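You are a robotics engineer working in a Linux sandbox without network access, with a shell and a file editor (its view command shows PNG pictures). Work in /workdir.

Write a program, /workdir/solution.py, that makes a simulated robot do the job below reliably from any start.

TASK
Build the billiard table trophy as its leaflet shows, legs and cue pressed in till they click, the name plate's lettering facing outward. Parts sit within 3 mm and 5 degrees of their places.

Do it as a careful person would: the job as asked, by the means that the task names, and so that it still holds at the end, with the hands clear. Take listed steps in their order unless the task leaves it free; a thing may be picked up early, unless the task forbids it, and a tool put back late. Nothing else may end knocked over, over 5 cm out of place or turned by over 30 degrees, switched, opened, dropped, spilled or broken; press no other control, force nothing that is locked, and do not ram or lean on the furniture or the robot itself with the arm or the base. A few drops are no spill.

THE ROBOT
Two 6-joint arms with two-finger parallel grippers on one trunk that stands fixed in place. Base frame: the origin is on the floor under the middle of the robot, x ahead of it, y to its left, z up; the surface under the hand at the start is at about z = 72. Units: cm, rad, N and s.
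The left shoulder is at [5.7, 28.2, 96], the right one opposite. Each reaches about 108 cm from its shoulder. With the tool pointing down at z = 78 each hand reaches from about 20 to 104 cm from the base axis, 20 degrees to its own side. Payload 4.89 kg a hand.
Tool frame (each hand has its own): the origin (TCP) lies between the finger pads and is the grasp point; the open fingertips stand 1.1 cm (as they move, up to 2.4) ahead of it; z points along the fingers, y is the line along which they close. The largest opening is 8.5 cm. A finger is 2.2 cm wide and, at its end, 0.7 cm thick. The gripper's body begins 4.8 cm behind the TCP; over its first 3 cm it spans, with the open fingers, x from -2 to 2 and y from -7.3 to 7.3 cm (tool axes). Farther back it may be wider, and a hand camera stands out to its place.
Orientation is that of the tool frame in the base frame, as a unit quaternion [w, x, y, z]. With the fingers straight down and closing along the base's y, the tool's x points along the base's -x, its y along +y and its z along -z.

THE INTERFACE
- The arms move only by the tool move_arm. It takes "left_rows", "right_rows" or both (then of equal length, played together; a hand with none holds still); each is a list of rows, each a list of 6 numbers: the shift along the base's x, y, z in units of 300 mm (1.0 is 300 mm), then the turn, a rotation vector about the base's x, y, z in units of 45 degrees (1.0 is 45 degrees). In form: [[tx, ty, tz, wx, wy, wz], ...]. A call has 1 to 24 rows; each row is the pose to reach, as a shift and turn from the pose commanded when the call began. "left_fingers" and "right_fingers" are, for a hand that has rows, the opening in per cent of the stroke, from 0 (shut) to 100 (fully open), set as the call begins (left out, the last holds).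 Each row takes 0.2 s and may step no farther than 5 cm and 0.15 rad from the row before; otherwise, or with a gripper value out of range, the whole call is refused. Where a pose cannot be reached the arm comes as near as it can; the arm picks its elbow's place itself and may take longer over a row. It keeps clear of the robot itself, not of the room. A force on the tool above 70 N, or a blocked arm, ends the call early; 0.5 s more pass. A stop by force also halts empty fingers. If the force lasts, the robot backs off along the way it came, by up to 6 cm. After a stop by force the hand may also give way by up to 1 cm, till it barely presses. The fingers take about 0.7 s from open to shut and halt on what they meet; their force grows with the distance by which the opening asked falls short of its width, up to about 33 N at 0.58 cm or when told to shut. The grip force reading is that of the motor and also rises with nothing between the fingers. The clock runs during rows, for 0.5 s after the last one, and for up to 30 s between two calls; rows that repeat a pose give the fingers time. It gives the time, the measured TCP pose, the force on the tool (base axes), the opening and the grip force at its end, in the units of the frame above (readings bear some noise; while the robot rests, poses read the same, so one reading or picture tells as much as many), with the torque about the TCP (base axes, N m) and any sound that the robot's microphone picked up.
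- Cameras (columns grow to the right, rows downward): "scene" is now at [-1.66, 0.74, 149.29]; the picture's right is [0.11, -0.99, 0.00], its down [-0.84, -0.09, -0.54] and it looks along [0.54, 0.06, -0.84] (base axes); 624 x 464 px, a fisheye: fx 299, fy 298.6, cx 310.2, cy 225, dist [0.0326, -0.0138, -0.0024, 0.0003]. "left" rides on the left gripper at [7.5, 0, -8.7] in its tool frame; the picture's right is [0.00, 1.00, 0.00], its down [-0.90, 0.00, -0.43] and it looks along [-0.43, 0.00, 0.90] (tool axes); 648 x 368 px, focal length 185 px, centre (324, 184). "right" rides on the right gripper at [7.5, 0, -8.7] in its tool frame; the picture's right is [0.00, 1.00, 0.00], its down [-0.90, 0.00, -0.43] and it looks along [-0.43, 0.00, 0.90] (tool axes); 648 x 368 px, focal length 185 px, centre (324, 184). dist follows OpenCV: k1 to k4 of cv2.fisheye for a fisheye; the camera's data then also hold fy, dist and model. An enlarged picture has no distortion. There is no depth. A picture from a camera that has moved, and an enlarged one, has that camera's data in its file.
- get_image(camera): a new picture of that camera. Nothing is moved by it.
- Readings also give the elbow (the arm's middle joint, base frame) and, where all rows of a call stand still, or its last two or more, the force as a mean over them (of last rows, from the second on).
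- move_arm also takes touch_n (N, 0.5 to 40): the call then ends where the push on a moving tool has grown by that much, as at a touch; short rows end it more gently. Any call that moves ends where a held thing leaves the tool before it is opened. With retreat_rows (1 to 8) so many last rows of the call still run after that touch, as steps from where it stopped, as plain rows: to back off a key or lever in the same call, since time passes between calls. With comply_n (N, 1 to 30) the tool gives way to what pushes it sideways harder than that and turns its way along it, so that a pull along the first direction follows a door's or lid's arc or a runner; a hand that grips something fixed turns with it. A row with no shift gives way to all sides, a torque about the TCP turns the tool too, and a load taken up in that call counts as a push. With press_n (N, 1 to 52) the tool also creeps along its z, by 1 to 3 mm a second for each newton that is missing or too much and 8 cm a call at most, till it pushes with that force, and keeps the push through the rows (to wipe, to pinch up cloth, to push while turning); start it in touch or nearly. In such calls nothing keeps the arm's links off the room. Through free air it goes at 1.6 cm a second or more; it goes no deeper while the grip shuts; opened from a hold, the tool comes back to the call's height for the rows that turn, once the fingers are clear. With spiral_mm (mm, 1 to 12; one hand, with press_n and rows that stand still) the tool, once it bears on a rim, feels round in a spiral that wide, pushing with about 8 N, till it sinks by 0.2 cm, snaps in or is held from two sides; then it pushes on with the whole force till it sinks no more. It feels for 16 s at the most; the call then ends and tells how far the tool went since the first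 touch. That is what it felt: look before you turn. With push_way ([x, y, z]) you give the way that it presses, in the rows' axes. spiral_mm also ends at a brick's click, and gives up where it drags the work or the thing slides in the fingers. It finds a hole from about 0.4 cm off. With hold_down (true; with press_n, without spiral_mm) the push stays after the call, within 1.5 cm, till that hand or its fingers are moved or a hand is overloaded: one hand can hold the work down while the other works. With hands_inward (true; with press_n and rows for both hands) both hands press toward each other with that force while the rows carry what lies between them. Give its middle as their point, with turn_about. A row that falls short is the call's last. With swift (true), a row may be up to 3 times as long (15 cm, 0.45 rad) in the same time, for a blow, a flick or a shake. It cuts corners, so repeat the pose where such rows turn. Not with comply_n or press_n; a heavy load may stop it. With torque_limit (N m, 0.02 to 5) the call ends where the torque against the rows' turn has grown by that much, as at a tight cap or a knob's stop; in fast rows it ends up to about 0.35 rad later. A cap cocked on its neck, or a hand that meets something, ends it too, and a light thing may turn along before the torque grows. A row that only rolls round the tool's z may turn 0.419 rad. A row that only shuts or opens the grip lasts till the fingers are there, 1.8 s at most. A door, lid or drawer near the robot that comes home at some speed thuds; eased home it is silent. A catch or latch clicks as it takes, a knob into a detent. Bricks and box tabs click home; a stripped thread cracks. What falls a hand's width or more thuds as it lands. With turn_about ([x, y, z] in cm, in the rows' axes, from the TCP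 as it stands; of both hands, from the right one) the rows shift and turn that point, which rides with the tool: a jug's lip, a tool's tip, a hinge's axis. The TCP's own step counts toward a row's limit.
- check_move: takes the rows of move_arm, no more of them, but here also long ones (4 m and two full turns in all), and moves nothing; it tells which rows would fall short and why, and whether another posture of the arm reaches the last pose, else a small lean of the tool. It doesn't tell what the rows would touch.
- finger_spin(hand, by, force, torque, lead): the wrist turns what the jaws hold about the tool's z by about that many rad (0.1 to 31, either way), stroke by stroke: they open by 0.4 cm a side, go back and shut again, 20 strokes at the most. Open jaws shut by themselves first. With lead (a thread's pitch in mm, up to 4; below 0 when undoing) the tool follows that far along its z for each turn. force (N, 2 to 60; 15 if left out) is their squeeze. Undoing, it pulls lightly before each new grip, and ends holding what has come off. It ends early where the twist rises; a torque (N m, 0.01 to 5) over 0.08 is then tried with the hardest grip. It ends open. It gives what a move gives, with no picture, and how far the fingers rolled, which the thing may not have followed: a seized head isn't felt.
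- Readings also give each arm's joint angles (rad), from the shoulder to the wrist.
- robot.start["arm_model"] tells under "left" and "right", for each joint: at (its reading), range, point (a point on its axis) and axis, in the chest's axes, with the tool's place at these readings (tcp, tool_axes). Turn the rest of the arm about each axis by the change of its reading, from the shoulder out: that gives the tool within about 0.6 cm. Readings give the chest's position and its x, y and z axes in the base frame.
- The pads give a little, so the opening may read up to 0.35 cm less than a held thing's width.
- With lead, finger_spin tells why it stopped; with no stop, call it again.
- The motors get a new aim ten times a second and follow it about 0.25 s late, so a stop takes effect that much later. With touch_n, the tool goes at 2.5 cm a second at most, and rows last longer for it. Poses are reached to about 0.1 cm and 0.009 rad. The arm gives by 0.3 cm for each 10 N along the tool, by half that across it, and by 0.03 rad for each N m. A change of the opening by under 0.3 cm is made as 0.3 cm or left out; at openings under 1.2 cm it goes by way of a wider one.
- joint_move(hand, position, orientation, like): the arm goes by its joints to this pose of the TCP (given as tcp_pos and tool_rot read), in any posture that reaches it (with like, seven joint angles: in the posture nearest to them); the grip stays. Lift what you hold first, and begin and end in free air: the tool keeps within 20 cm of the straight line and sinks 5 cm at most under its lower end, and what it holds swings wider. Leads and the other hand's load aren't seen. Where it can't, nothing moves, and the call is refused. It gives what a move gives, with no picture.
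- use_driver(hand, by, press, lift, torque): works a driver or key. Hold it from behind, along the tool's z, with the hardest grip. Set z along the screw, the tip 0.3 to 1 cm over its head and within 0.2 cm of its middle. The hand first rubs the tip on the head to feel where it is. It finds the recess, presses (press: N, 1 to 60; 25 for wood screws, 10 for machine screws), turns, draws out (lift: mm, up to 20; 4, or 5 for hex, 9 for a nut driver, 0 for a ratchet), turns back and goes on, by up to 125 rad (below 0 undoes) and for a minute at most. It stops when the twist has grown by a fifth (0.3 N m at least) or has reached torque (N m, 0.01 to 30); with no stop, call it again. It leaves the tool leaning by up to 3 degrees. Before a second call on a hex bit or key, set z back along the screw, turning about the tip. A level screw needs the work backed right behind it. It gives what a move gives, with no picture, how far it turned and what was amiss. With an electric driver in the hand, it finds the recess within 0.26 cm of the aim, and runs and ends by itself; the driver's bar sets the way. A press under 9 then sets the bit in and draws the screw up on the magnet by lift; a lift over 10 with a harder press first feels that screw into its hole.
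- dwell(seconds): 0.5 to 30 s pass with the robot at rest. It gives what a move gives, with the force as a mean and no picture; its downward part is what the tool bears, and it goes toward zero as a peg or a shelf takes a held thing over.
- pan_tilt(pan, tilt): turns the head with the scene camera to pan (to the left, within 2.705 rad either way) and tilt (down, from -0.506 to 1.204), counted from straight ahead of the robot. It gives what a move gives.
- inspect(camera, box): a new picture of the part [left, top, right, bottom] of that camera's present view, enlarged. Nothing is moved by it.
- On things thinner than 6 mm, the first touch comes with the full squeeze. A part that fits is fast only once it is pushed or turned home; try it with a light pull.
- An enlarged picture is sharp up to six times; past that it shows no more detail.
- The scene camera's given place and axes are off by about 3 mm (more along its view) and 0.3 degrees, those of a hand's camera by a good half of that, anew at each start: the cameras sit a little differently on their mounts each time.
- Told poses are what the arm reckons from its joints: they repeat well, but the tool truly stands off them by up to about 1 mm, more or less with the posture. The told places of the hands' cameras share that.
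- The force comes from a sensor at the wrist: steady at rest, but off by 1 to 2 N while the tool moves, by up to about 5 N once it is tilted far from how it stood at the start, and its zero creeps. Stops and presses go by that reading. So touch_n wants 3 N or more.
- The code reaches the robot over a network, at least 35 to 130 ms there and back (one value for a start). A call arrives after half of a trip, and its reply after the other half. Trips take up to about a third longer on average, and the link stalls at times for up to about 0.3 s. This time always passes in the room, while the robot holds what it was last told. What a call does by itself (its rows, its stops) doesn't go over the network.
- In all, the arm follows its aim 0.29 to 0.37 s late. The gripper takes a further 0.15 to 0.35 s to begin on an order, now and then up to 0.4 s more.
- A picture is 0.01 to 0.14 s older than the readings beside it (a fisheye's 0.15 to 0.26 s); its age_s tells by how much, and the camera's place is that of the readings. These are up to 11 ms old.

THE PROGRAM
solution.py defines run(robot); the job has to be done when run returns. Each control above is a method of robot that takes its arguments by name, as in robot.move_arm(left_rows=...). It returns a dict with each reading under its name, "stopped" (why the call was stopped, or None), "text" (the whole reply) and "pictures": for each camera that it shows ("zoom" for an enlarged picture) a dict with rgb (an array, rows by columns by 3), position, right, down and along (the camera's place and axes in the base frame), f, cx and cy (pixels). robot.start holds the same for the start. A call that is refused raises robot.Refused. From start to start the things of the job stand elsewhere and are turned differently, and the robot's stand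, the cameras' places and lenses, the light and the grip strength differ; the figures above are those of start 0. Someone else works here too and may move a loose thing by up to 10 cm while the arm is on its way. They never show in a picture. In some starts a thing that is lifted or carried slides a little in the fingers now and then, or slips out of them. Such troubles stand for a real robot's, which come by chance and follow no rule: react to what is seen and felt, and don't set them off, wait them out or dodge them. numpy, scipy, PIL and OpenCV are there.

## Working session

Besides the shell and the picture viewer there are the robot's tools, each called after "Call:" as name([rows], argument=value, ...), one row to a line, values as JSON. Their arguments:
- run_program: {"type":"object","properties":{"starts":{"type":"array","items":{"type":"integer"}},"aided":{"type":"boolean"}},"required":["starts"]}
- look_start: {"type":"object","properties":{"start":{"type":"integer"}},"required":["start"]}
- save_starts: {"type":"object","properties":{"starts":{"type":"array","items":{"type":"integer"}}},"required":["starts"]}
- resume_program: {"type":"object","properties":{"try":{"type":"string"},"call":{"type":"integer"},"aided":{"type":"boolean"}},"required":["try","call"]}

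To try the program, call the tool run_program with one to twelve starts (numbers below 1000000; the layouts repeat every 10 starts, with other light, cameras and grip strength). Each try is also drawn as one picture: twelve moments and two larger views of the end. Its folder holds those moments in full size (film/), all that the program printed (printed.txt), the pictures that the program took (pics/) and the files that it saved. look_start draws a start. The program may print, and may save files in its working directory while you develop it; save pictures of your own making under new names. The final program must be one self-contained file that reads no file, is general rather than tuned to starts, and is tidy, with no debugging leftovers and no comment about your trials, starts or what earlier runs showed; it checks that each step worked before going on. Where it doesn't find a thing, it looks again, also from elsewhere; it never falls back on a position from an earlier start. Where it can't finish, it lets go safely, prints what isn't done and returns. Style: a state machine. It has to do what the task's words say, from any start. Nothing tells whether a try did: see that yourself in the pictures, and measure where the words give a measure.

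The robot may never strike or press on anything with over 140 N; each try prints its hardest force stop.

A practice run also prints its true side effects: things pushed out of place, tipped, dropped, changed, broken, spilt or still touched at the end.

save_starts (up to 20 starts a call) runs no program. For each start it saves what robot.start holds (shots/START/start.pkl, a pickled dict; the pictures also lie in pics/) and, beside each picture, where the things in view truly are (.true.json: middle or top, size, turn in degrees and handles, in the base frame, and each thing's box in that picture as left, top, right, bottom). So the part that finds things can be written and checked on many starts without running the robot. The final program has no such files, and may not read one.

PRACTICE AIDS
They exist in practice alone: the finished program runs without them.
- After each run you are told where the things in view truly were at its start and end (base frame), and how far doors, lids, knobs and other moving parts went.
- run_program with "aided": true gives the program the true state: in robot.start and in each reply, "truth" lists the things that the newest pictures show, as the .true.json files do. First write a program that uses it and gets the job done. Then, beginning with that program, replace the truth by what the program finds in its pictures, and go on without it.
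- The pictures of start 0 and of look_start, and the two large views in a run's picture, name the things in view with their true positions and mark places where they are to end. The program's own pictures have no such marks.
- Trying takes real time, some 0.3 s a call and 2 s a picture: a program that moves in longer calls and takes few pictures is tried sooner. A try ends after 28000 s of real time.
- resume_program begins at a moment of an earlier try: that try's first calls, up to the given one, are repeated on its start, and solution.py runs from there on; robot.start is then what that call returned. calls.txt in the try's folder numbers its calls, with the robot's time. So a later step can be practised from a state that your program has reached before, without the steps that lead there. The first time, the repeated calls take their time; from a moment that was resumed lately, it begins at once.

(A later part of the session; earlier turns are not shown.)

Call:
run_program(starts=[78,79,80,81,82,83,84,85,86,87])

```text
start 78: the program ran to its end; ended at 1066 s after 665 calls; force stops 0; side effects: none; picture: runs/043_start78/film.png
truly, at the start (base frame, cm): marble trophy plinth middle [68.2, 4.7, 73.3], turned -90.0 degrees; pinned trophy beam middle [54.4, -19.6, 73.9], turned -180.0 degrees; end slate middle [86.1, 15.8, 72.4], turned -88.0 degrees; short cushion rail middle [96.4, -22.1, 72.7], turned -86.0 degrees; long cushion rail middle [66.4, -18.5, 72.7], turned -87.0 degrees; pinned trophy beam middle [53.4, -7.5, 73.9], turned 84.0 degrees; end slate middle [85.1, -8.5, 72.4], turned -86.0 degrees; short cushion rail middle [83.8, -26.5, 72.7], turned 64.0 degrees; long cushion rail middle [73.0, -18.3, 72.7], turned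 -84.0 degrees; middle slate middle [84.8, 4.7, 72.4], turned -84.0 degrees; white trophy ball middle [53.4, 38.8, 73.1], turned -92.0 degrees; red trophy ball middle [83.9, 2.6, 74.0], turned 122.0 degrees; yellow trophy ball middle [79.1, 43.9, 73.1], turned -160.0 degrees; brass name plate middle [79.8, 27.5, 74.3], turned -90.0 degrees; turned trophy leg middle [50.0, 9.8, 73.1], turned -49.0 degrees; turned trophy leg middle [50.9, 17.1, 73.1], turned 16.0 degrees
truly, at the end (base frame, cm): marble trophy plinth middle [68.2, 4.7, 73.3], turned -90.0 degrees; pinned trophy beam middle [65.2, 4.7, 80.5], turned -90.0 degrees; end slate middle [69.5, -1.3, 80.6], turned -90.0 degrees; short cushion rail middle [69.6, -3.3, 81.8], turned -90.0 degrees; long cushion rail middle [73.8, 4.6, 81.8], turned -90.0 degrees; pinned trophy beam middle [74.0, 4.7, 80.5], turned 90.0 degrees; end slate middle [69.7, 10.7, 80.6], turned 90.0 degrees; short cushion rail middle [69.7, 12.7, 81.8], turned 90.0 degrees; long cushion rail middle [65.4, 4.7, 81.8], turned 90.0 degrees; middle slate middle [69.6, 4.7, 80.6], turned -90.0 degrees; white trophy ball middle [71.0, 9.7, 81.9], turned -127.0 degrees; red trophy ball middle [69.6, 4.7, 81.9], turned -55.0 degrees; yellow trophy ball middle [68.1, -0.3, 81.9], turned -127.0 degrees; brass name plate middle [61.9, 4.7, 75.1], turned -90.0 degrees; turned trophy leg middle [74.0, -1.9, 76.5], turned 142.0 degrees; turned trophy leg middle [74.0, 11.3, 76.5], turned 171.0 degrees
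right slate: no grip
middle slate: the red ball has to be moved first
white ball: no grip
The trophy is built.

start 79: the program ran to its end; ended at 966 s after 600 calls; force stops 0; side effects: none; picture: runs/043_start79/film.png
truly, at the start (base frame, cm): marble trophy plinth middle [78.7, 5.4, 73.3], turned -92.0 degrees; pinned trophy beam middle [63.0, -17.0, 73.9], turned -148.0 degrees; end slate middle [95.0, 13.9, 72.4], turned -90.0 degrees; short cushion rail middle [94.9, -7.7, 72.7], turned 165.0 degrees; long cushion rail middle [78.5, -21.4, 72.7], turned -92.0 degrees; pinned trophy beam middle [74.3, -20.0, 73.9], turned -90.0 degrees; end slate middle [58.4, 3.1, 72.4], turned -134.0 degrees; short cushion rail middle [97.6, -22.1, 72.7], turned -158.0 degrees; long cushion rail middle [86.4, -21.1, 72.7], turned -95.0 degrees; middle slate middle [94.8, 2.8, 72.4], turned -87.0 degrees; white trophy ball middle [62.3, 29.3, 73.1], turned 155.0 degrees; red trophy ball middle [98.3, 22.5, 73.1], turned 7.0 degrees; yellow trophy ball middle [61.9, 19.4, 73.1], turned 58.0 degrees; brass name plate middle [89.3, 27.0, 74.3], turned -90.0 degrees; turned trophy leg middle [71.6, 31.4, 75.7], turned -90.0 degrees; turned trophy leg middle [63.4, -2.5, 73.1], turned -48.0 degrees
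truly, at the end (base frame, cm): marble trophy plinth middle [78.7, 5.4, 73.3], turned -92.0 degrees; pinned trophy beam middle [84.5, 5.2, 80.5], turned -92.0 degrees; end slate middle [80.0, -0.6, 80.6], turned -92.0 degrees; short cushion rail middle [80.4, 13.3, 81.8], turned 88.0 degrees; long cushion rail middle [84.4, 5.2, 81.8], turned -92.0 degrees; pinned trophy beam middle [75.7, 5.5, 80.5], turned -92.0 degrees; end slate middle [80.3, 11.3, 80.6], turned 89.0 degrees; short cushion rail middle [80.0, -2.7, 81.8], turned -91.0 degrees; long cushion rail middle [76.0, 5.4, 81.8], turned 89.0 degrees; middle slate middle [80.2, 5.3, 80.6], turned -92.0 degrees; white trophy ball middle [81.7, 10.3, 81.9], turned -123.0 degrees; red trophy ball middle [80.2, 5.3, 81.9], turned 8.0 degrees; yellow trophy ball middle [78.7, 0.4, 81.9], turned 149.0 degrees; brass name plate middle [72.3, 5.5, 75.1], turned -91.0 degrees; turned trophy leg middle [84.7, 11.8, 76.5], turned 175.0 degrees; turned trophy leg middle [75.5, -1.1, 76.5], turned 107.0 degrees
The trophy is built.

start 80: the program ran to its end; ended at 729 s after 361 calls; force stops 0; side effects: none; picture: runs/043_start80/film.png
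truly, at the start (base frame, cm): marble trophy plinth middle [69.5, 10.7, 73.3], turned -89.0 degrees; pinned trophy beam middle [50.9, -12.8, 73.9], turned 172.0 degrees; end slate middle [85.8, 18.6, 72.4], turned -85.0 degrees; short cushion rail middle [89.7, -15.3, 72.7], turned -171.0 degrees; long cushion rail middle [83.2, -15.6, 72.7], turned -84.0 degrees; pinned trophy beam middle [51.3, -0.5, 73.9], turned 47.0 degrees; end slate middle [85.1, -0.7, 72.4], turned -91.0 degrees; short cushion rail middle [65.1, -10.2, 72.7], turned -162.0 degrees; long cushion rail middle [75.2, -16.2, 72.7], turned -108.0 degrees; middle slate middle [85.0, 9.7, 72.4], turned -90.0 degrees; white trophy ball middle [56.3, 18.4, 73.1], turned 32.0 degrees; red trophy ball middle [87.3, 47.1, 73.1], turned -170.0 degrees; yellow trophy ball middle [75.9, 29.5, 74.9], turned -114.0 degrees; brass name plate middle [79.8, 32.5, 74.3], turned -90.0 degrees; turned trophy leg middle [64.4, 42.7, 73.1], turned 62.0 degrees; turned trophy leg middle [49.3, 32.4, 73.1], turned 145.0 degrees
truly, at the end (base frame, cm): marble trophy plinth middle [69.5, 10.7, 73.3], turned -89.0 degrees; pinned trophy beam middle [50.9, -12.8, 73.9], turned 172.0 degrees; end slate middle [85.8, 18.6, 72.4], turned -85.0 degrees; short cushion rail middle [89.7, -15.3, 72.7], turned -171.0 degrees; long cushion rail middle [83.2, -15.6, 72.7], turned -84.0 degrees; pinned trophy beam middle [51.3, -0.5, 73.9], turned 47.0 degrees; end slate middle [85.1, -0.7, 72.4], turned -91.0 degrees; short cushion rail middle [65.1, -10.2, 72.7], turned -162.0 degrees; long cushion rail middle [75.2, -16.2, 72.7], turned -108.0 degrees; middle slate middle [85.0, 9.7, 72.4], turned -90.0 degrees; white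 trophy ball middle [56.3, 18.4, 73.1], turned 32.0 degrees; red trophy ball middle [87.3, 47.1, 73.1], turned -170.0 degrees; yellow trophy ball middle [75.9, 29.5, 74.9], turned -114.0 degrees; brass name plate middle [79.8, 32.5, 74.3], turned -90.0 degrees; turned trophy leg middle [67.2, 43.4, 73.1], turned -121.0 degrees; turned trophy leg middle [75.2, 17.4, 76.5], turned 175.0 degrees
front right leg: it moved in the fingers
front right leg: slipped out of the fingers
front right leg: no grip
front right leg: no grip
front right leg: no grip
front right leg: no grip
front right leg: no grip
front right leg: no grip
front right leg: no free grip from here
front right leg: the leg has to be moved first
front right leg: no grip
front right leg: no grip
front right leg: no free grip from here
front right leg: the leg has to be moved first
front right leg: it moved in the fingers
front right leg: slipped out of the fingers
front right leg: no grip
front right leg: no grip
front right leg: no grip
Not done: front right leg, rear beam, front beam, left slate, right slate, middle slate, left rail, right rail, rear rail, front rail, white ball, red ball, yellow ball, cue, name plate

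start 81: the program ran to its end; ended at 1205 s after 742 calls; force stops 0; side effects: none; picture: runs/043_start81/film.png
truly, at the start (base frame, cm): marble trophy plinth middle [67.2, 4.8, 73.3], turned -93.0 degrees; pinned trophy beam middle [47.7, -2.8, 73.9], turned 87.0 degrees; end slate middle [83.9, 14.9, 72.4], turned -101.0 degrees; short cushion rail middle [89.2, -22.3, 72.7], turned 173.0 degrees; long cushion rail middle [70.7, -19.4, 72.7], turned -99.0 degrees; pinned trophy beam middle [60.8, -21.0, 73.9], turned 114.0 degrees; end slate middle [86.0, -7.8, 72.4], turned -81.0 degrees; short cushion rail middle [82.1, -21.8, 72.7], turned -171.0 degrees; long cushion rail middle [75.9, -19.5, 72.7], turned -90.0 degrees; middle slate middle [85.6, 2.6, 72.4], turned -86.0 degrees; white trophy ball middle [79.1, 3.6, 73.1], turned 110.0 degrees; red trophy ball middle [60.0, 20.3, 73.1], turned 163.0 degrees; yellow trophy ball middle [77.5, 35.0, 74.9], turned 6.0 degrees; brass name plate middle [79.8, 27.5, 74.3], turned -90.0 degrees; turned trophy leg middle [89.7, 21.7, 73.1], turned -90.0 degrees; turned trophy leg middle [91.7, 32.1, 73.1], turned -71.0 degrees
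truly, at the end (base frame, cm): marble trophy plinth middle [67.2, 4.8, 73.3], turned -93.0 degrees; pinned trophy beam middle [64.2, 4.9, 80.5], turned 87.0 degrees; end slate middle [68.3, -1.3, 80.6], turned -93.0 degrees; short cushion rail middle [69.0, 12.7, 81.8], turned 87.0 degrees; long cushion rail middle [64.4, 4.9, 81.8], turned 87.0 degrees; pinned trophy beam middle [73.0, 4.5, 80.5], turned 87.0 degrees; end slate middle [68.9, 10.7, 80.6], turned 87.0 degrees; short cushion rail middle [68.3, -3.3, 81.8], turned -93.0 degrees; long cushion rail middle [72.8, 4.5, 81.8], turned -93.0 degrees; middle slate middle [68.6, 4.7, 80.6], turned 87.0 degrees; white trophy ball middle [70.3, 9.6, 81.9], turned 84.0 degrees; red trophy ball middle [68.6, 4.7, 81.9], turned 84.0 degrees; yellow trophy ball middle [67.0, -0.2, 81.9], turned 77.0 degrees; brass name plate middle [60.8, 5.1, 75.1], turned -93.0 degrees; turned trophy leg middle [64.5, 11.6, 76.5], turned 169.0 degrees; turned trophy leg middle [63.9, -1.6, 76.5], turned 170.0 degrees
front left leg: the leg has to be moved first
front right leg: the leg has to be moved first
rear beam: it moved in the fingers
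rear beam: slipped out of the fingers
left slate: it moved in the fingers
left slate: slipped out of the fingers
The trophy is built.

start 82: the program ran to its end; ended at 1086 s after 647 calls; force stops 0; side effects: none; picture: runs/043_start82/film.png
truly, at the start (base frame, cm): marble trophy plinth middle [63.2, -0.3, 73.3], turned -90.0 degrees; pinned trophy beam middle [42.4, -0.3, 73.9], turned -103.0 degrees; end slate middle [79.3, 8.7, 72.4], turned -100.0 degrees; short cushion rail middle [76.8, -26.4, 72.7], turned 10.0 degrees; long cushion rail middle [63.8, -26.2, 72.7], turned -91.0 degrees; pinned trophy beam middle [50.2, -25.2, 73.9], turned -80.0 degrees; end slate middle [80.1, -12.1, 72.4], turned -91.0 degrees; short cushion rail middle [86.9, -27.9, 72.7], turned 164.0 degrees; long cushion rail middle [70.1, -25.6, 72.7], turned -99.0 degrees; middle slate middle [79.8, -2.5, 72.4], turned -88.0 degrees; white trophy ball middle [77.4, 27.7, 74.9], turned 39.0 degrees; red trophy ball middle [83.6, -5.0, 74.0], turned 117.0 degrees; yellow trophy ball middle [50.5, 37.0, 73.1], turned 115.0 degrees; brass name plate middle [77.6, 20.8, 74.3], turned -90.0 degrees; turned trophy leg middle [73.9, 8.1, 74.0], turned -96.0 degrees; turned trophy leg middle [36.9, 14.7, 73.1], turned 136.0 degrees
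truly, at the end (base frame, cm): marble trophy plinth middle [63.2, -0.3, 73.3], turned -90.0 degrees; pinned trophy beam middle [60.2, -0.3, 80.5], turned 90.0 degrees; end slate middle [64.5, -6.3, 80.6], turned -90.0 degrees; short cushion rail middle [64.6, 7.8, 81.8], turned 90.0 degrees; long cushion rail middle [60.4, -0.3, 81.8], turned 90.0 degrees; pinned trophy beam middle [69.0, -0.3, 80.5], turned -90.0 degrees; end slate middle [64.5, 5.8, 80.6], turned 90.0 degrees; short cushion rail middle [64.6, -8.2, 81.8], turned -90.0 degrees; long cushion rail middle [68.8, -0.3, 81.8], turned -90.0 degrees; middle slate middle [64.5, -0.2, 80.6], turned -90.0 degrees; white trophy ball middle [65.9, 4.8, 81.9], turned 153.0 degrees; red trophy ball middle [64.5, -0.2, 81.9], turned -58.0 degrees; yellow trophy ball middle [63.1, -5.3, 81.9], turned 144.0 degrees; brass name plate middle [56.9, -0.3, 75.1], turned -90.0 degrees; turned trophy leg middle [60.2, -6.9, 76.5], turned 142.0 degrees; turned trophy leg middle [60.2, 6.3, 76.5], turned 174.0 degrees
middle slate: the red ball has to be moved first
middle slate: has been displaced
middle slate: has been displaced
The trophy is built.

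start 83: the program ran to its end; ended at 997 s after 641 calls; force stops 0; side effects: none; picture: runs/043_start83/film.png
truly, at the start (base frame, cm): marble trophy plinth middle [68.2, 4.7, 73.3], turned -90.0 degrees; pinned trophy beam middle [64.1, -19.3, 73.9], turned -75.0 degrees; end slate middle [85.3, 12.5, 72.4], turned -91.0 degrees; short cushion rail middle [84.2, -16.9, 72.7], turned 69.0 degrees; long cushion rail middle [71.4, -19.7, 72.7], turned -93.0 degrees; pinned trophy beam middle [45.4, -8.2, 73.9], turned 62.0 degrees; end slate middle [83.6, -5.5, 72.4], turned 177.0 degrees; short cushion rail middle [85.3, -26.6, 72.7], turned -154.0 degrees; long cushion rail middle [75.9, -19.5, 72.7], turned -90.0 degrees; middle slate middle [85.0, 4.7, 72.4], turned -90.0 degrees; white trophy ball middle [90.4, 13.7, 74.0], turned 67.0 degrees; red trophy ball middle [86.0, 11.5, 74.0], turned -140.0 degrees; yellow trophy ball middle [79.5, 37.1, 73.1], turned 178.0 degrees; brass name plate middle [80.1, 25.0, 74.3], turned -90.0 degrees; turned trophy leg middle [54.8, 21.2, 73.1], turned -180.0 degrees; turned trophy leg middle [56.3, 6.0, 73.1], turned -53.0 degrees
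truly, at the end (base frame, cm): marble trophy plinth middle [68.2, 4.7, 73.3], turned -90.0 degrees; pinned trophy beam middle [74.0, 4.7, 80.5], turned -90.0 degrees; end slate middle [69.6, -1.3, 80.6], turned -90.0 degrees; short cushion rail middle [69.6, -3.3, 81.8], turned -90.0 degrees; long cushion rail middle [73.8, 4.7, 81.8], turned -90.0 degrees; pinned trophy beam middle [65.2, 4.7, 80.5], turned -90.0 degrees; end slate middle [69.5, 10.7, 80.6], turned 90.0 degrees; short cushion rail middle [69.6, 12.7, 81.8], turned 90.0 degrees; long cushion rail middle [65.4, 4.7, 81.8], turned 90.0 degrees; middle slate middle [69.6, 4.7, 80.6], turned -90.0 degrees; white trophy ball middle [71.0, 9.7, 81.9], turned -151.0 degrees; red trophy ball middle [69.6, 4.7, 81.9], turned 39.0 degrees; yellow trophy ball middle [68.2, -0.3, 81.9], turned -105.0 degrees; brass name plate middle [61.8, 4.7, 75.1], turned -90.0 degrees; turned trophy leg middle [74.0, 11.3, 76.5], turned 174.0 degrees; turned trophy leg middle [65.2, 11.3, 76.5], turned 172.0 degrees
right slate: the red ball has to be moved first
right slate: the white ball has to be moved first
The trophy is built.

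start 84: the program ran to its end; ended at 1074 s after 656 calls; force stops 0; side effects: none; picture: runs/043_start84/film.png
truly, at the start (base frame, cm): marble trophy plinth middle [74.2, -0.3, 73.3], turned -89.0 degrees; pinned trophy beam middle [65.5, -24.5, 73.9], turned -90.0 degrees; end slate middle [90.0, 8.9, 72.4], turned -90.0 degrees; short cushion rail middle [88.4, -28.7, 72.7], turned 6.0 degrees; long cushion rail middle [48.6, -14.0, 72.7], turned -162.0 degrees; pinned trophy beam middle [71.8, -25.7, 73.9], turned 80.0 degrees; end slate middle [90.1, -12.7, 72.4], turned -86.0 degrees; short cushion rail middle [54.7, -26.9, 72.7], turned -11.0 degrees; long cushion rail middle [81.0, -26.0, 72.7], turned -96.0 degrees; middle slate middle [90.2, -2.8, 72.4], turned -88.0 degrees; white trophy ball middle [62.6, 17.9, 73.1], turned -125.0 degrees; red trophy ball middle [93.1, 17.9, 73.1], turned 135.0 degrees; brass name plate middle [84.8, 22.5, 74.3], turned -90.0 degrees; turned trophy leg middle [53.4, 4.0, 73.1], turned 176.0 degrees; turned trophy leg middle [52.2, 13.2, 73.1], turned -174.0 degrees; turned trophy leg middle [94.8, 28.0, 73.1], turned -35.0 degrees
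truly, at the end (base frame, cm): marble trophy plinth middle [74.2, -0.3, 73.3], turned -89.0 degrees; pinned trophy beam middle [80.1, -0.2, 80.5], turned -89.0 degrees; end slate middle [75.9, -6.3, 80.6], turned -88.0 degrees; short cushion rail middle [75.9, -8.3, 81.8], turned -89.0 degrees; long cushion rail middle [71.5, -0.4, 81.8], turned 91.0 degrees; pinned trophy beam middle [71.3, -0.4, 80.5], turned 91.0 degrees; end slate middle [75.6, 5.7, 80.6], turned 92.0 degrees; short cushion rail middle [75.6, 7.7, 81.8], turned 91.0 degrees; long cushion rail middle [79.9, -0.2, 81.8], turned -89.0 degrees; middle slate middle [75.7, -0.3, 80.6], turned -89.0 degrees; white trophy ball middle [77.0, 4.7, 81.9], turned -113.0 degrees; red trophy ball middle [75.7, -0.3, 81.9], turned 89.0 degrees; yellow trophy ball middle [74.4, -5.4, 81.9], turned 151.0 degrees; brass name plate middle [67.8, -0.5, 75.1], turned -89.0 degrees; turned trophy leg middle [71.1, 6.2, 76.5], turned 175.0 degrees; turned trophy leg middle [80.2, -6.8, 76.5], turned 144.0 degrees
front right leg: the leg has to be moved first
left rail: it has been moved
The trophy is built.

start 85: the program ran to its end; ended at 970 s after 587 calls; force stops 0; side effects: none; picture: runs/043_start85/film.png
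truly, at the start (base frame, cm): marble trophy plinth middle [79.1, 10.9, 73.3], turned -86.0 degrees; pinned trophy beam middle [66.1, -12.0, 73.9], turned 11.0 degrees; end slate middle [95.8, 18.8, 72.4], turned -85.0 degrees; short cushion rail middle [69.2, -20.1, 72.7], turned -91.0 degrees; long cushion rail middle [80.4, -16.9, 72.7], turned -91.0 degrees; pinned trophy beam middle [53.9, -2.2, 73.9], turned 28.0 degrees; end slate middle [95.0, 0.5, 72.4], turned -90.0 degrees; short cushion rail middle [95.9, -10.0, 72.7], turned 66.0 degrees; long cushion rail middle [86.7, -15.2, 72.7], turned -91.0 degrees; middle slate middle [95.4, 8.2, 72.4], turned -88.0 degrees; white trophy ball middle [103.4, 37.0, 73.1], turned -10.0 degrees; red trophy ball middle [60.1, 20.0, 73.1], turned -30.0 degrees; yellow trophy ball middle [83.1, 26.9, 74.9], turned -17.0 degrees; brass name plate middle [91.4, 32.8, 74.3], turned -85.0 degrees; turned trophy leg middle [73.3, 35.6, 75.7], turned -85.0 degrees; turned trophy leg middle [62.0, 12.3, 73.1], turned 94.0 degrees
truly, at the end (base frame, cm): marble trophy plinth middle [79.1, 10.9, 73.3], turned -86.0 degrees; pinned trophy beam middle [76.1, 10.7, 80.5], turned -86.0 degrees; end slate middle [80.1, 17.0, 80.6], turned 94.0 degrees; short cushion rail middle [80.0, 19.0, 81.8], turned 93.0 degrees; long cushion rail middle [84.7, 11.3, 81.8], turned -86.0 degrees; pinned trophy beam middle [84.9, 11.3, 80.5], turned 94.0 degrees; end slate middle [80.8, 5.0, 80.6], turned -86.0 degrees; short cushion rail middle [81.0, 3.0, 81.8], turned -86.0 degrees; long cushion rail middle [76.3, 10.7, 81.8], turned 94.0 degrees; middle slate middle [80.4, 11.0, 80.6], turned -86.0 degrees; white trophy ball middle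 [81.6, 16.1, 81.9], turned 5.0 degrees; red trophy ball middle [80.4, 11.0, 81.9], turned 62.0 degrees; yellow trophy ball middle [79.4, 5.9, 81.9], turned 77.0 degrees; brass name plate middle [72.7, 10.5, 75.1], turned -86.0 degrees; turned trophy leg middle [75.7, 17.3, 76.5], turned -176.0 degrees; turned trophy leg middle [85.3, 4.7, 76.5], turned 178.0 degrees
The trophy is built.

start 86: the program ran to its end; ended at 1133 s after 721 calls; force stops 0; side effects: none; picture: runs/043_start86/film.png
truly, at the start (base frame, cm): marble trophy plinth middle [68.2, -0.3, 73.3], turned -90.0 degrees; pinned trophy beam middle [47.8, -18.8, 73.9], turned -26.0 degrees; end slate middle [83.9, 7.8, 72.4], turned -94.0 degrees; short cushion rail middle [80.6, -23.1, 72.7], turned -3.0 degrees; long cushion rail middle [71.6, -25.0, 72.7], turned -91.0 degrees; pinned trophy beam middle [65.1, -26.2, 73.9], turned -93.0 degrees; end slate middle [84.5, -10.2, 72.4], turned 75.0 degrees; short cushion rail middle [91.3, -31.3, 72.7], turned 126.0 degrees; long cushion rail middle [75.6, -25.5, 72.7], turned -90.0 degrees; middle slate middle [85.3, -0.7, 72.4], turned -91.0 degrees; white trophy ball middle [81.7, -8.7, 74.0], turned -37.0 degrees; red trophy ball middle [51.3, 12.6, 73.1], turned 83.0 degrees; yellow trophy ball middle [75.4, 25.8, 74.9], turned -118.0 degrees; brass name plate middle [79.8, 22.5, 74.3], turned -90.0 degrees; turned trophy leg middle [96.1, 25.9, 73.1], turned -16.0 degrees; turned trophy leg middle [57.2, 18.8, 73.1], turned 138.0 degrees
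truly, at the end (base frame, cm): marble trophy plinth middle [68.2, -0.3, 73.3], turned -90.0 degrees; pinned trophy beam middle [65.2, -0.4, 80.5], turned -90.0 degrees; end slate middle [69.6, 5.7, 80.6], turned 90.0 degrees; short cushion rail middle [69.6, 7.6, 81.8], turned 90.0 degrees; long cushion rail middle [65.4, -0.4, 81.8], turned 90.0 degrees; pinned trophy beam middle [74.0, -0.4, 80.5], turned 90.0 degrees; end slate middle [69.6, -6.3, 80.6], turned -90.0 degrees; short cushion rail middle [69.6, -8.4, 81.8], turned -90.0 degrees; long cushion rail middle [73.8, -0.3, 81.8], turned -90.0 degrees; middle slate middle [69.6, -0.3, 80.6], turned 90.0 degrees; white trophy ball middle [71.0, 4.7, 81.9], turned 117.0 degrees; red trophy ball middle [69.6, -0.3, 81.9], turned 127.0 degrees; yellow trophy ball middle [68.2, -5.3, 81.9], turned -28.0 degrees; brass name plate middle [61.9, -0.3, 75.1], turned -90.0 degrees; turned trophy leg middle [74.0, -6.9, 76.5], turned 165.0 degrees; turned trophy leg middle [65.2, -6.9, 76.5], turned 155.0 degrees
front left leg: the leg has to be moved first
left slate: it moved in the fingers
left slate: slipped out of the fingers
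right slate: the white ball has to be moved first
The trophy is built.

start 87: the program ran to its end; ended at 1166 s after 719 calls; force stops 0; side effects: none; picture: runs/043_start87/film.png
truly, at the start (base frame, cm): marble trophy plinth middle [68.2, -5.3, 73.3], turned -90.0 degrees; pinned trophy beam middle [59.9, -27.9, 73.9], turned -92.0 degrees; end slate middle [85.8, 3.7, 72.4], turned -91.0 degrees; short cushion rail middle [80.1, -28.8, 72.7], turned -2.0 degrees; long cushion rail middle [41.3, -10.4, 72.7], turned -50.0 degrees; pinned trophy beam middle [64.8, -29.4, 73.9], turned -81.0 degrees; end slate middle [84.4, -15.8, 72.4], turned 155.0 degrees; short cushion rail middle [94.0, -32.1, 72.7], turned 87.0 degrees; long cushion rail middle [73.4, -30.0, 72.7], turned 72.0 degrees; middle slate middle [84.1, -4.9, 72.4], turned -87.0 degrees; white trophy ball middle [78.5, -9.0, 73.1], turned 92.0 degrees; red trophy ball middle [88.6, 29.0, 73.1], turned -129.0 degrees; yellow trophy ball middle [51.8, 3.3, 73.1], turned 90.0 degrees; brass name plate middle [79.8, 17.5, 74.3], turned -90.0 degrees; turned trophy leg middle [91.8, 22.1, 73.1], turned 89.0 degrees; turned trophy leg middle [66.3, 8.9, 73.1], turned -111.0 degrees
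truly, at the end (base frame, cm): marble trophy plinth middle [68.2, -5.3, 73.3], turned -90.0 degrees; pinned trophy beam middle [74.0, -5.3, 80.5], turned -90.0 degrees; end slate middle [69.6, -11.3, 80.6], turned -90.0 degrees; short cushion rail middle [69.6, 2.7, 81.8], turned 90.0 degrees; long cushion rail middle [65.4, -5.3, 81.8], turned 90.0 degrees; pinned trophy beam middle [65.2, -5.3, 80.5], turned -90.0 degrees; end slate middle [69.6, 0.7, 80.6], turned 90.0 degrees; short cushion rail middle [69.6, -13.3, 81.8], turned -90.0 degrees; long cushion rail middle [73.8, -5.3, 81.8], turned -90.0 degrees; middle slate middle [69.6, -5.3, 80.6], turned -90.0 degrees; white trophy ball middle [71.0, -0.3, 81.9], turned -90.0 degrees; red trophy ball middle [69.6, -5.3, 81.9], turned -175.0 degrees; yellow trophy ball middle [68.2, -10.3, 81.9], turned 179.0 degrees; brass name plate middle [61.8, -5.4, 75.1], turned -90.0 degrees; turned trophy leg middle [74.0, -11.9, 76.5], turned 139.0 degrees; turned trophy leg middle [65.2, -11.9, 76.5], turned -3.0 degrees
rear right leg: no free grip from here
rear right leg: the leg has to be moved first
front left leg: the leg has to be moved first
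front right leg: the leg has to be moved first
The trophy is built.
```

```bash
cd /workdir; ls runs/043_start80 | head; cat runs/043_start80/printed.txt | head -5; awk '{printf "%s:%s ", $1, substr($4,1,1)}' runs/043_start80/calls.txt | cut -d' ' -f130-; sed -n 140,143p runs/043_start80/calls.txt
```

```text
calls.txt
film
film.png
pics
printed.txt
solution.py
front right leg: it moved in the fingers
front right leg: slipped out of the fingers
front right leg: no grip
front right leg: no grip
front right leg: no grip
130:m 131:i 132:i 133:m 134:m 135:m 136:m 137:m 138:m 139:m 140:m 141:i 142:i 143:m 144:m 145:i 146:i 147:m 148:m 149:m 150:m 151:m 152:m 153:i 154:m 155:m 156:i 157:m 158:d 159:m 160:m 161:i 162:i 163:i 164:i 165:i 166:i 167:i 168:i 169:i 170:m 171:i 172:m 173:i 174:m 175:i 176:i 177:m 178:m 179:m 180:m 181:m 182:m 183:m 184:m 185:i 186:m 187:i 188:m 189:i 190:i 191:m 192:m 193:m 194:m 195:m 196:m 197:m 198:i 199:m 200:i 201:m 202:i 203:i 204:m 205:m 206:m 207:m 208:m 209:m 210:m 211:m 212:i 213:m 214:i 215:m 216:m 217:i 218:i 219:m 220:m 221:m 222:m 223:m 224:m 225:i 226:m 227:i 228:m 229:m 230:i 231:i 232:m 233:m 234:m 235:m 236:m 237:m 238:m 239:i 240:m 241:i 242:m 243:m 244:i 245:i 246:m 247:m 248:m 249:m 250:m 251:m 252:m 253:i 254:m 255:i 256:m 257:m 258:i 259:i 260:m 261:i 262:i 263:m 264:m 265:m 266:m 267:m 268:m 269:m 270:m 271:m 272:i 273:m 274:i 275:m 276:i 277:i 278:m 279:m 280:m 281:m 282:m 283:m 284:m 285:m 286:m 287:i 288:m 289:i 290:m 291:i 292:i 293:m 294:m 295:i 296:i 297:m 298:m 299:m 300:m 301:m 302:i 303:m 304:m 305:d 306:m 307:m 308:i 309:i 310:i 311:i 312:i 313:i 314:i 315:i 316:i 317:m 318:i 319:m 320:i 321:m 322:m 323:i 324:i 325:m 326:m 327:m 328:m 329:m 330:m 331:m 332:m 333:i 334:m 335:i 336:m 337:i 338:i 339:m 340:m 341:m 342:m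 343:m 344:m 345:i 346:m 347:i 348:m 349:m 350:i 351:i 352:m 353:m 354:m 355:m 356:m 357:m 358:m 359:m 360:m 361:m 
140 250.9 s move_arm
141 251.0 s inspect
142 251.1 s inspect
143 257.4 s move_arm
```

View /workdir/runs/043_start80/film.png

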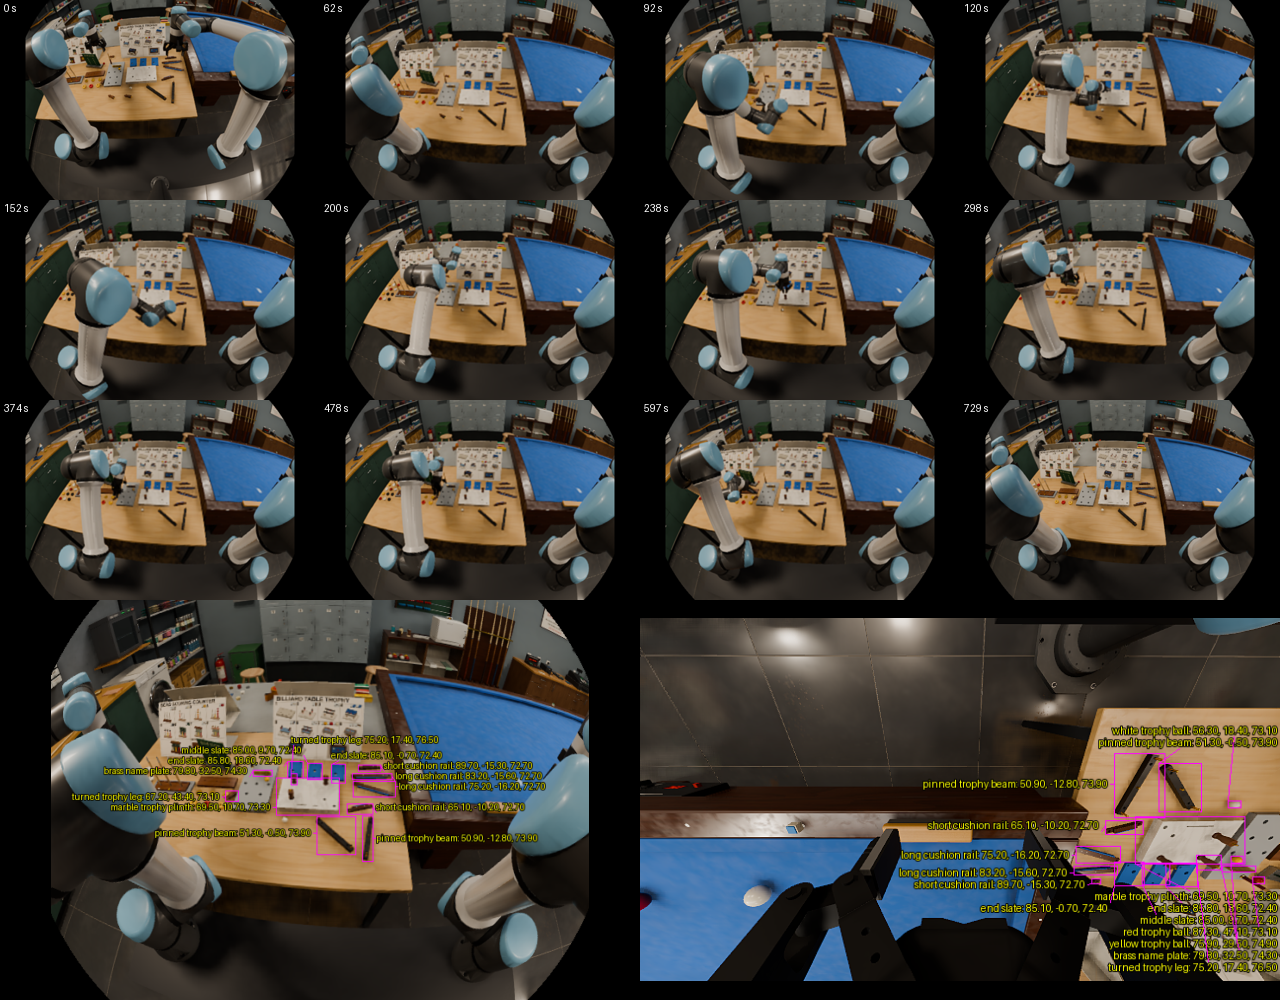

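```bash
cd /workdir; cmp solution.py runs/043_start80/solution.py && echo same; timeout 60 python3 - <<'E'
import glob,os
from PIL import Image,ImageDraw
runs=[78,79,81,82,83,84,85,86,87]
M=Image.new('RGB',(3*640,3*364))
for k,s in enumerate(runs):
    fs=sorted(glob.glob(f'runs/043_start{s}/pics/*_zoom.png'),key=lambda f:int(os.path.basename(f).split('_')[0]))[-4:]
    for j,f in enumerate(fs):
        M.paste(Image.open(f).convert('RGB').resize((320,182)),((k%3)*640+(j//2)*320,(k//3)*364+(j%2)*182))
    ImageDraw.Draw(M).text(((k%3)*640+4,(k//3)*364+4),str(s),fill=(0,255,0))
M.save('/tmp/m.png')
E
```

```text
same
```

View /tmp/m.png

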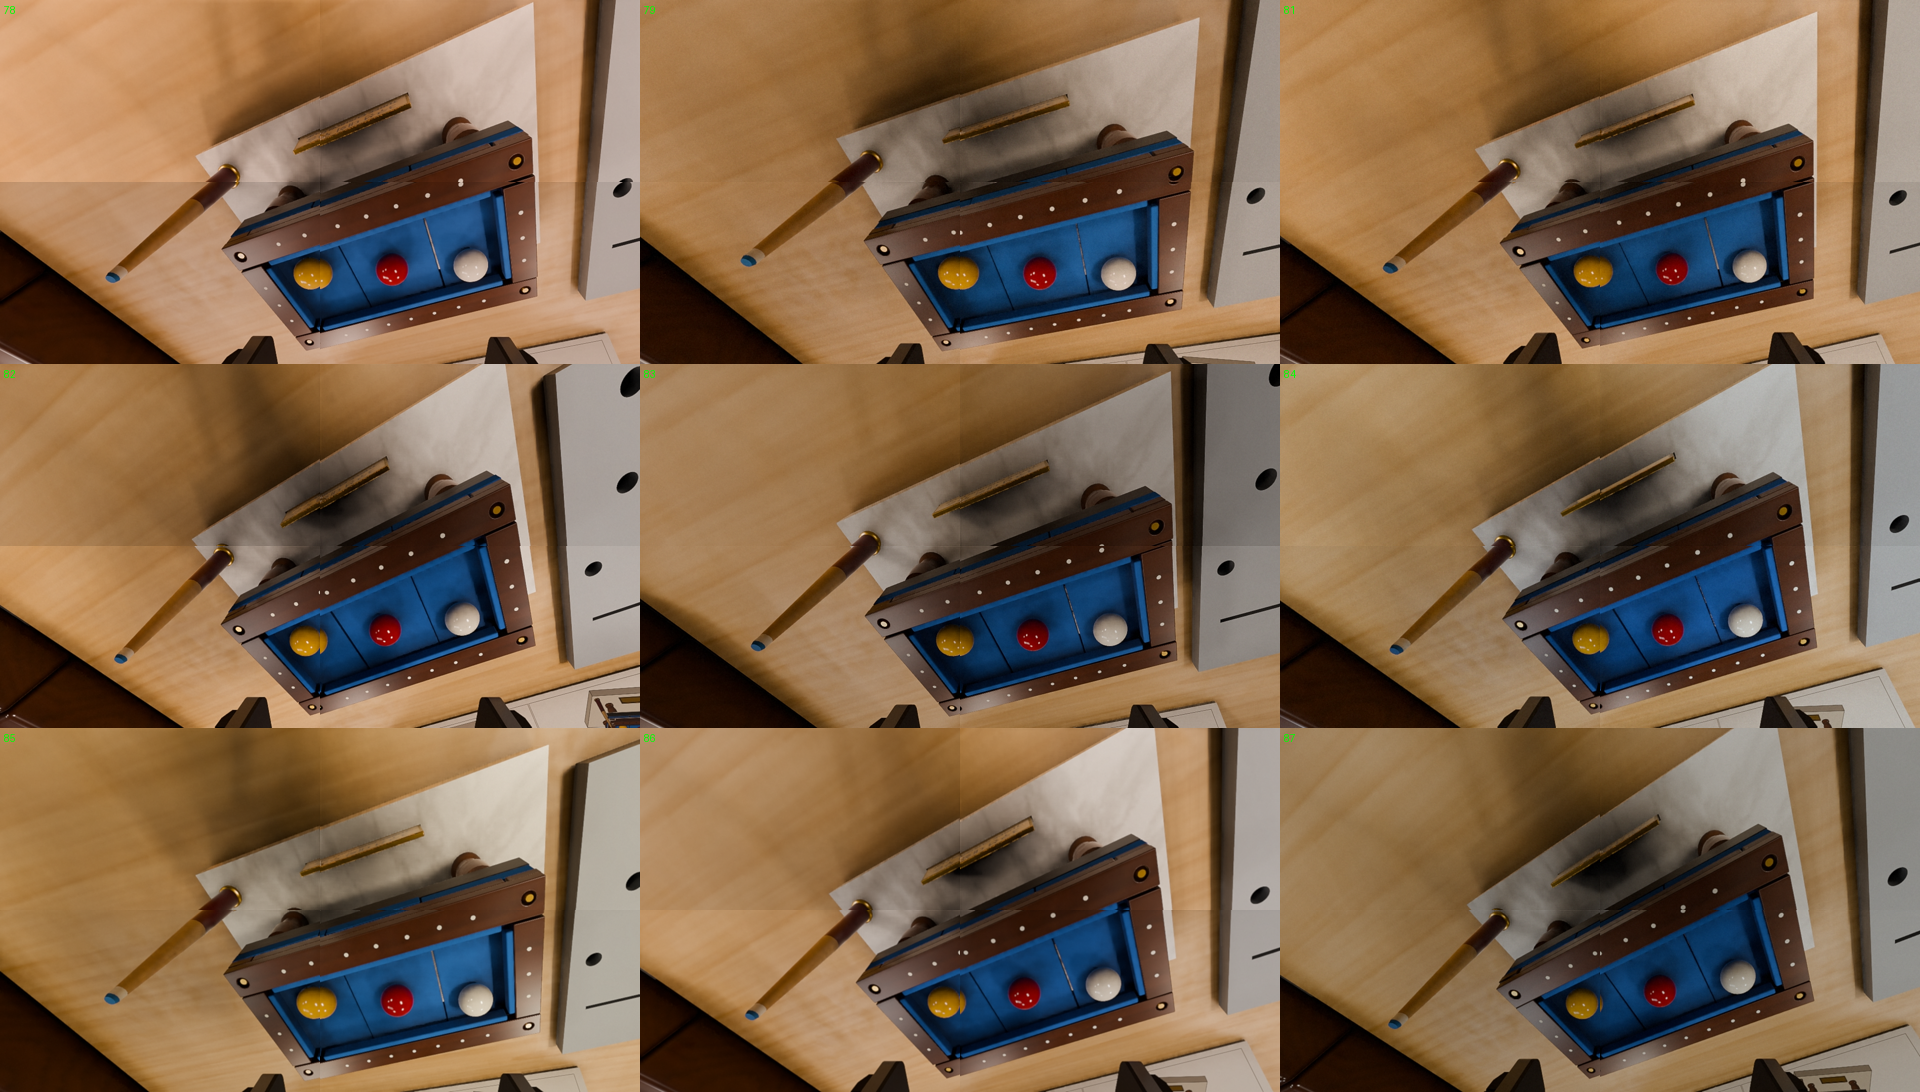

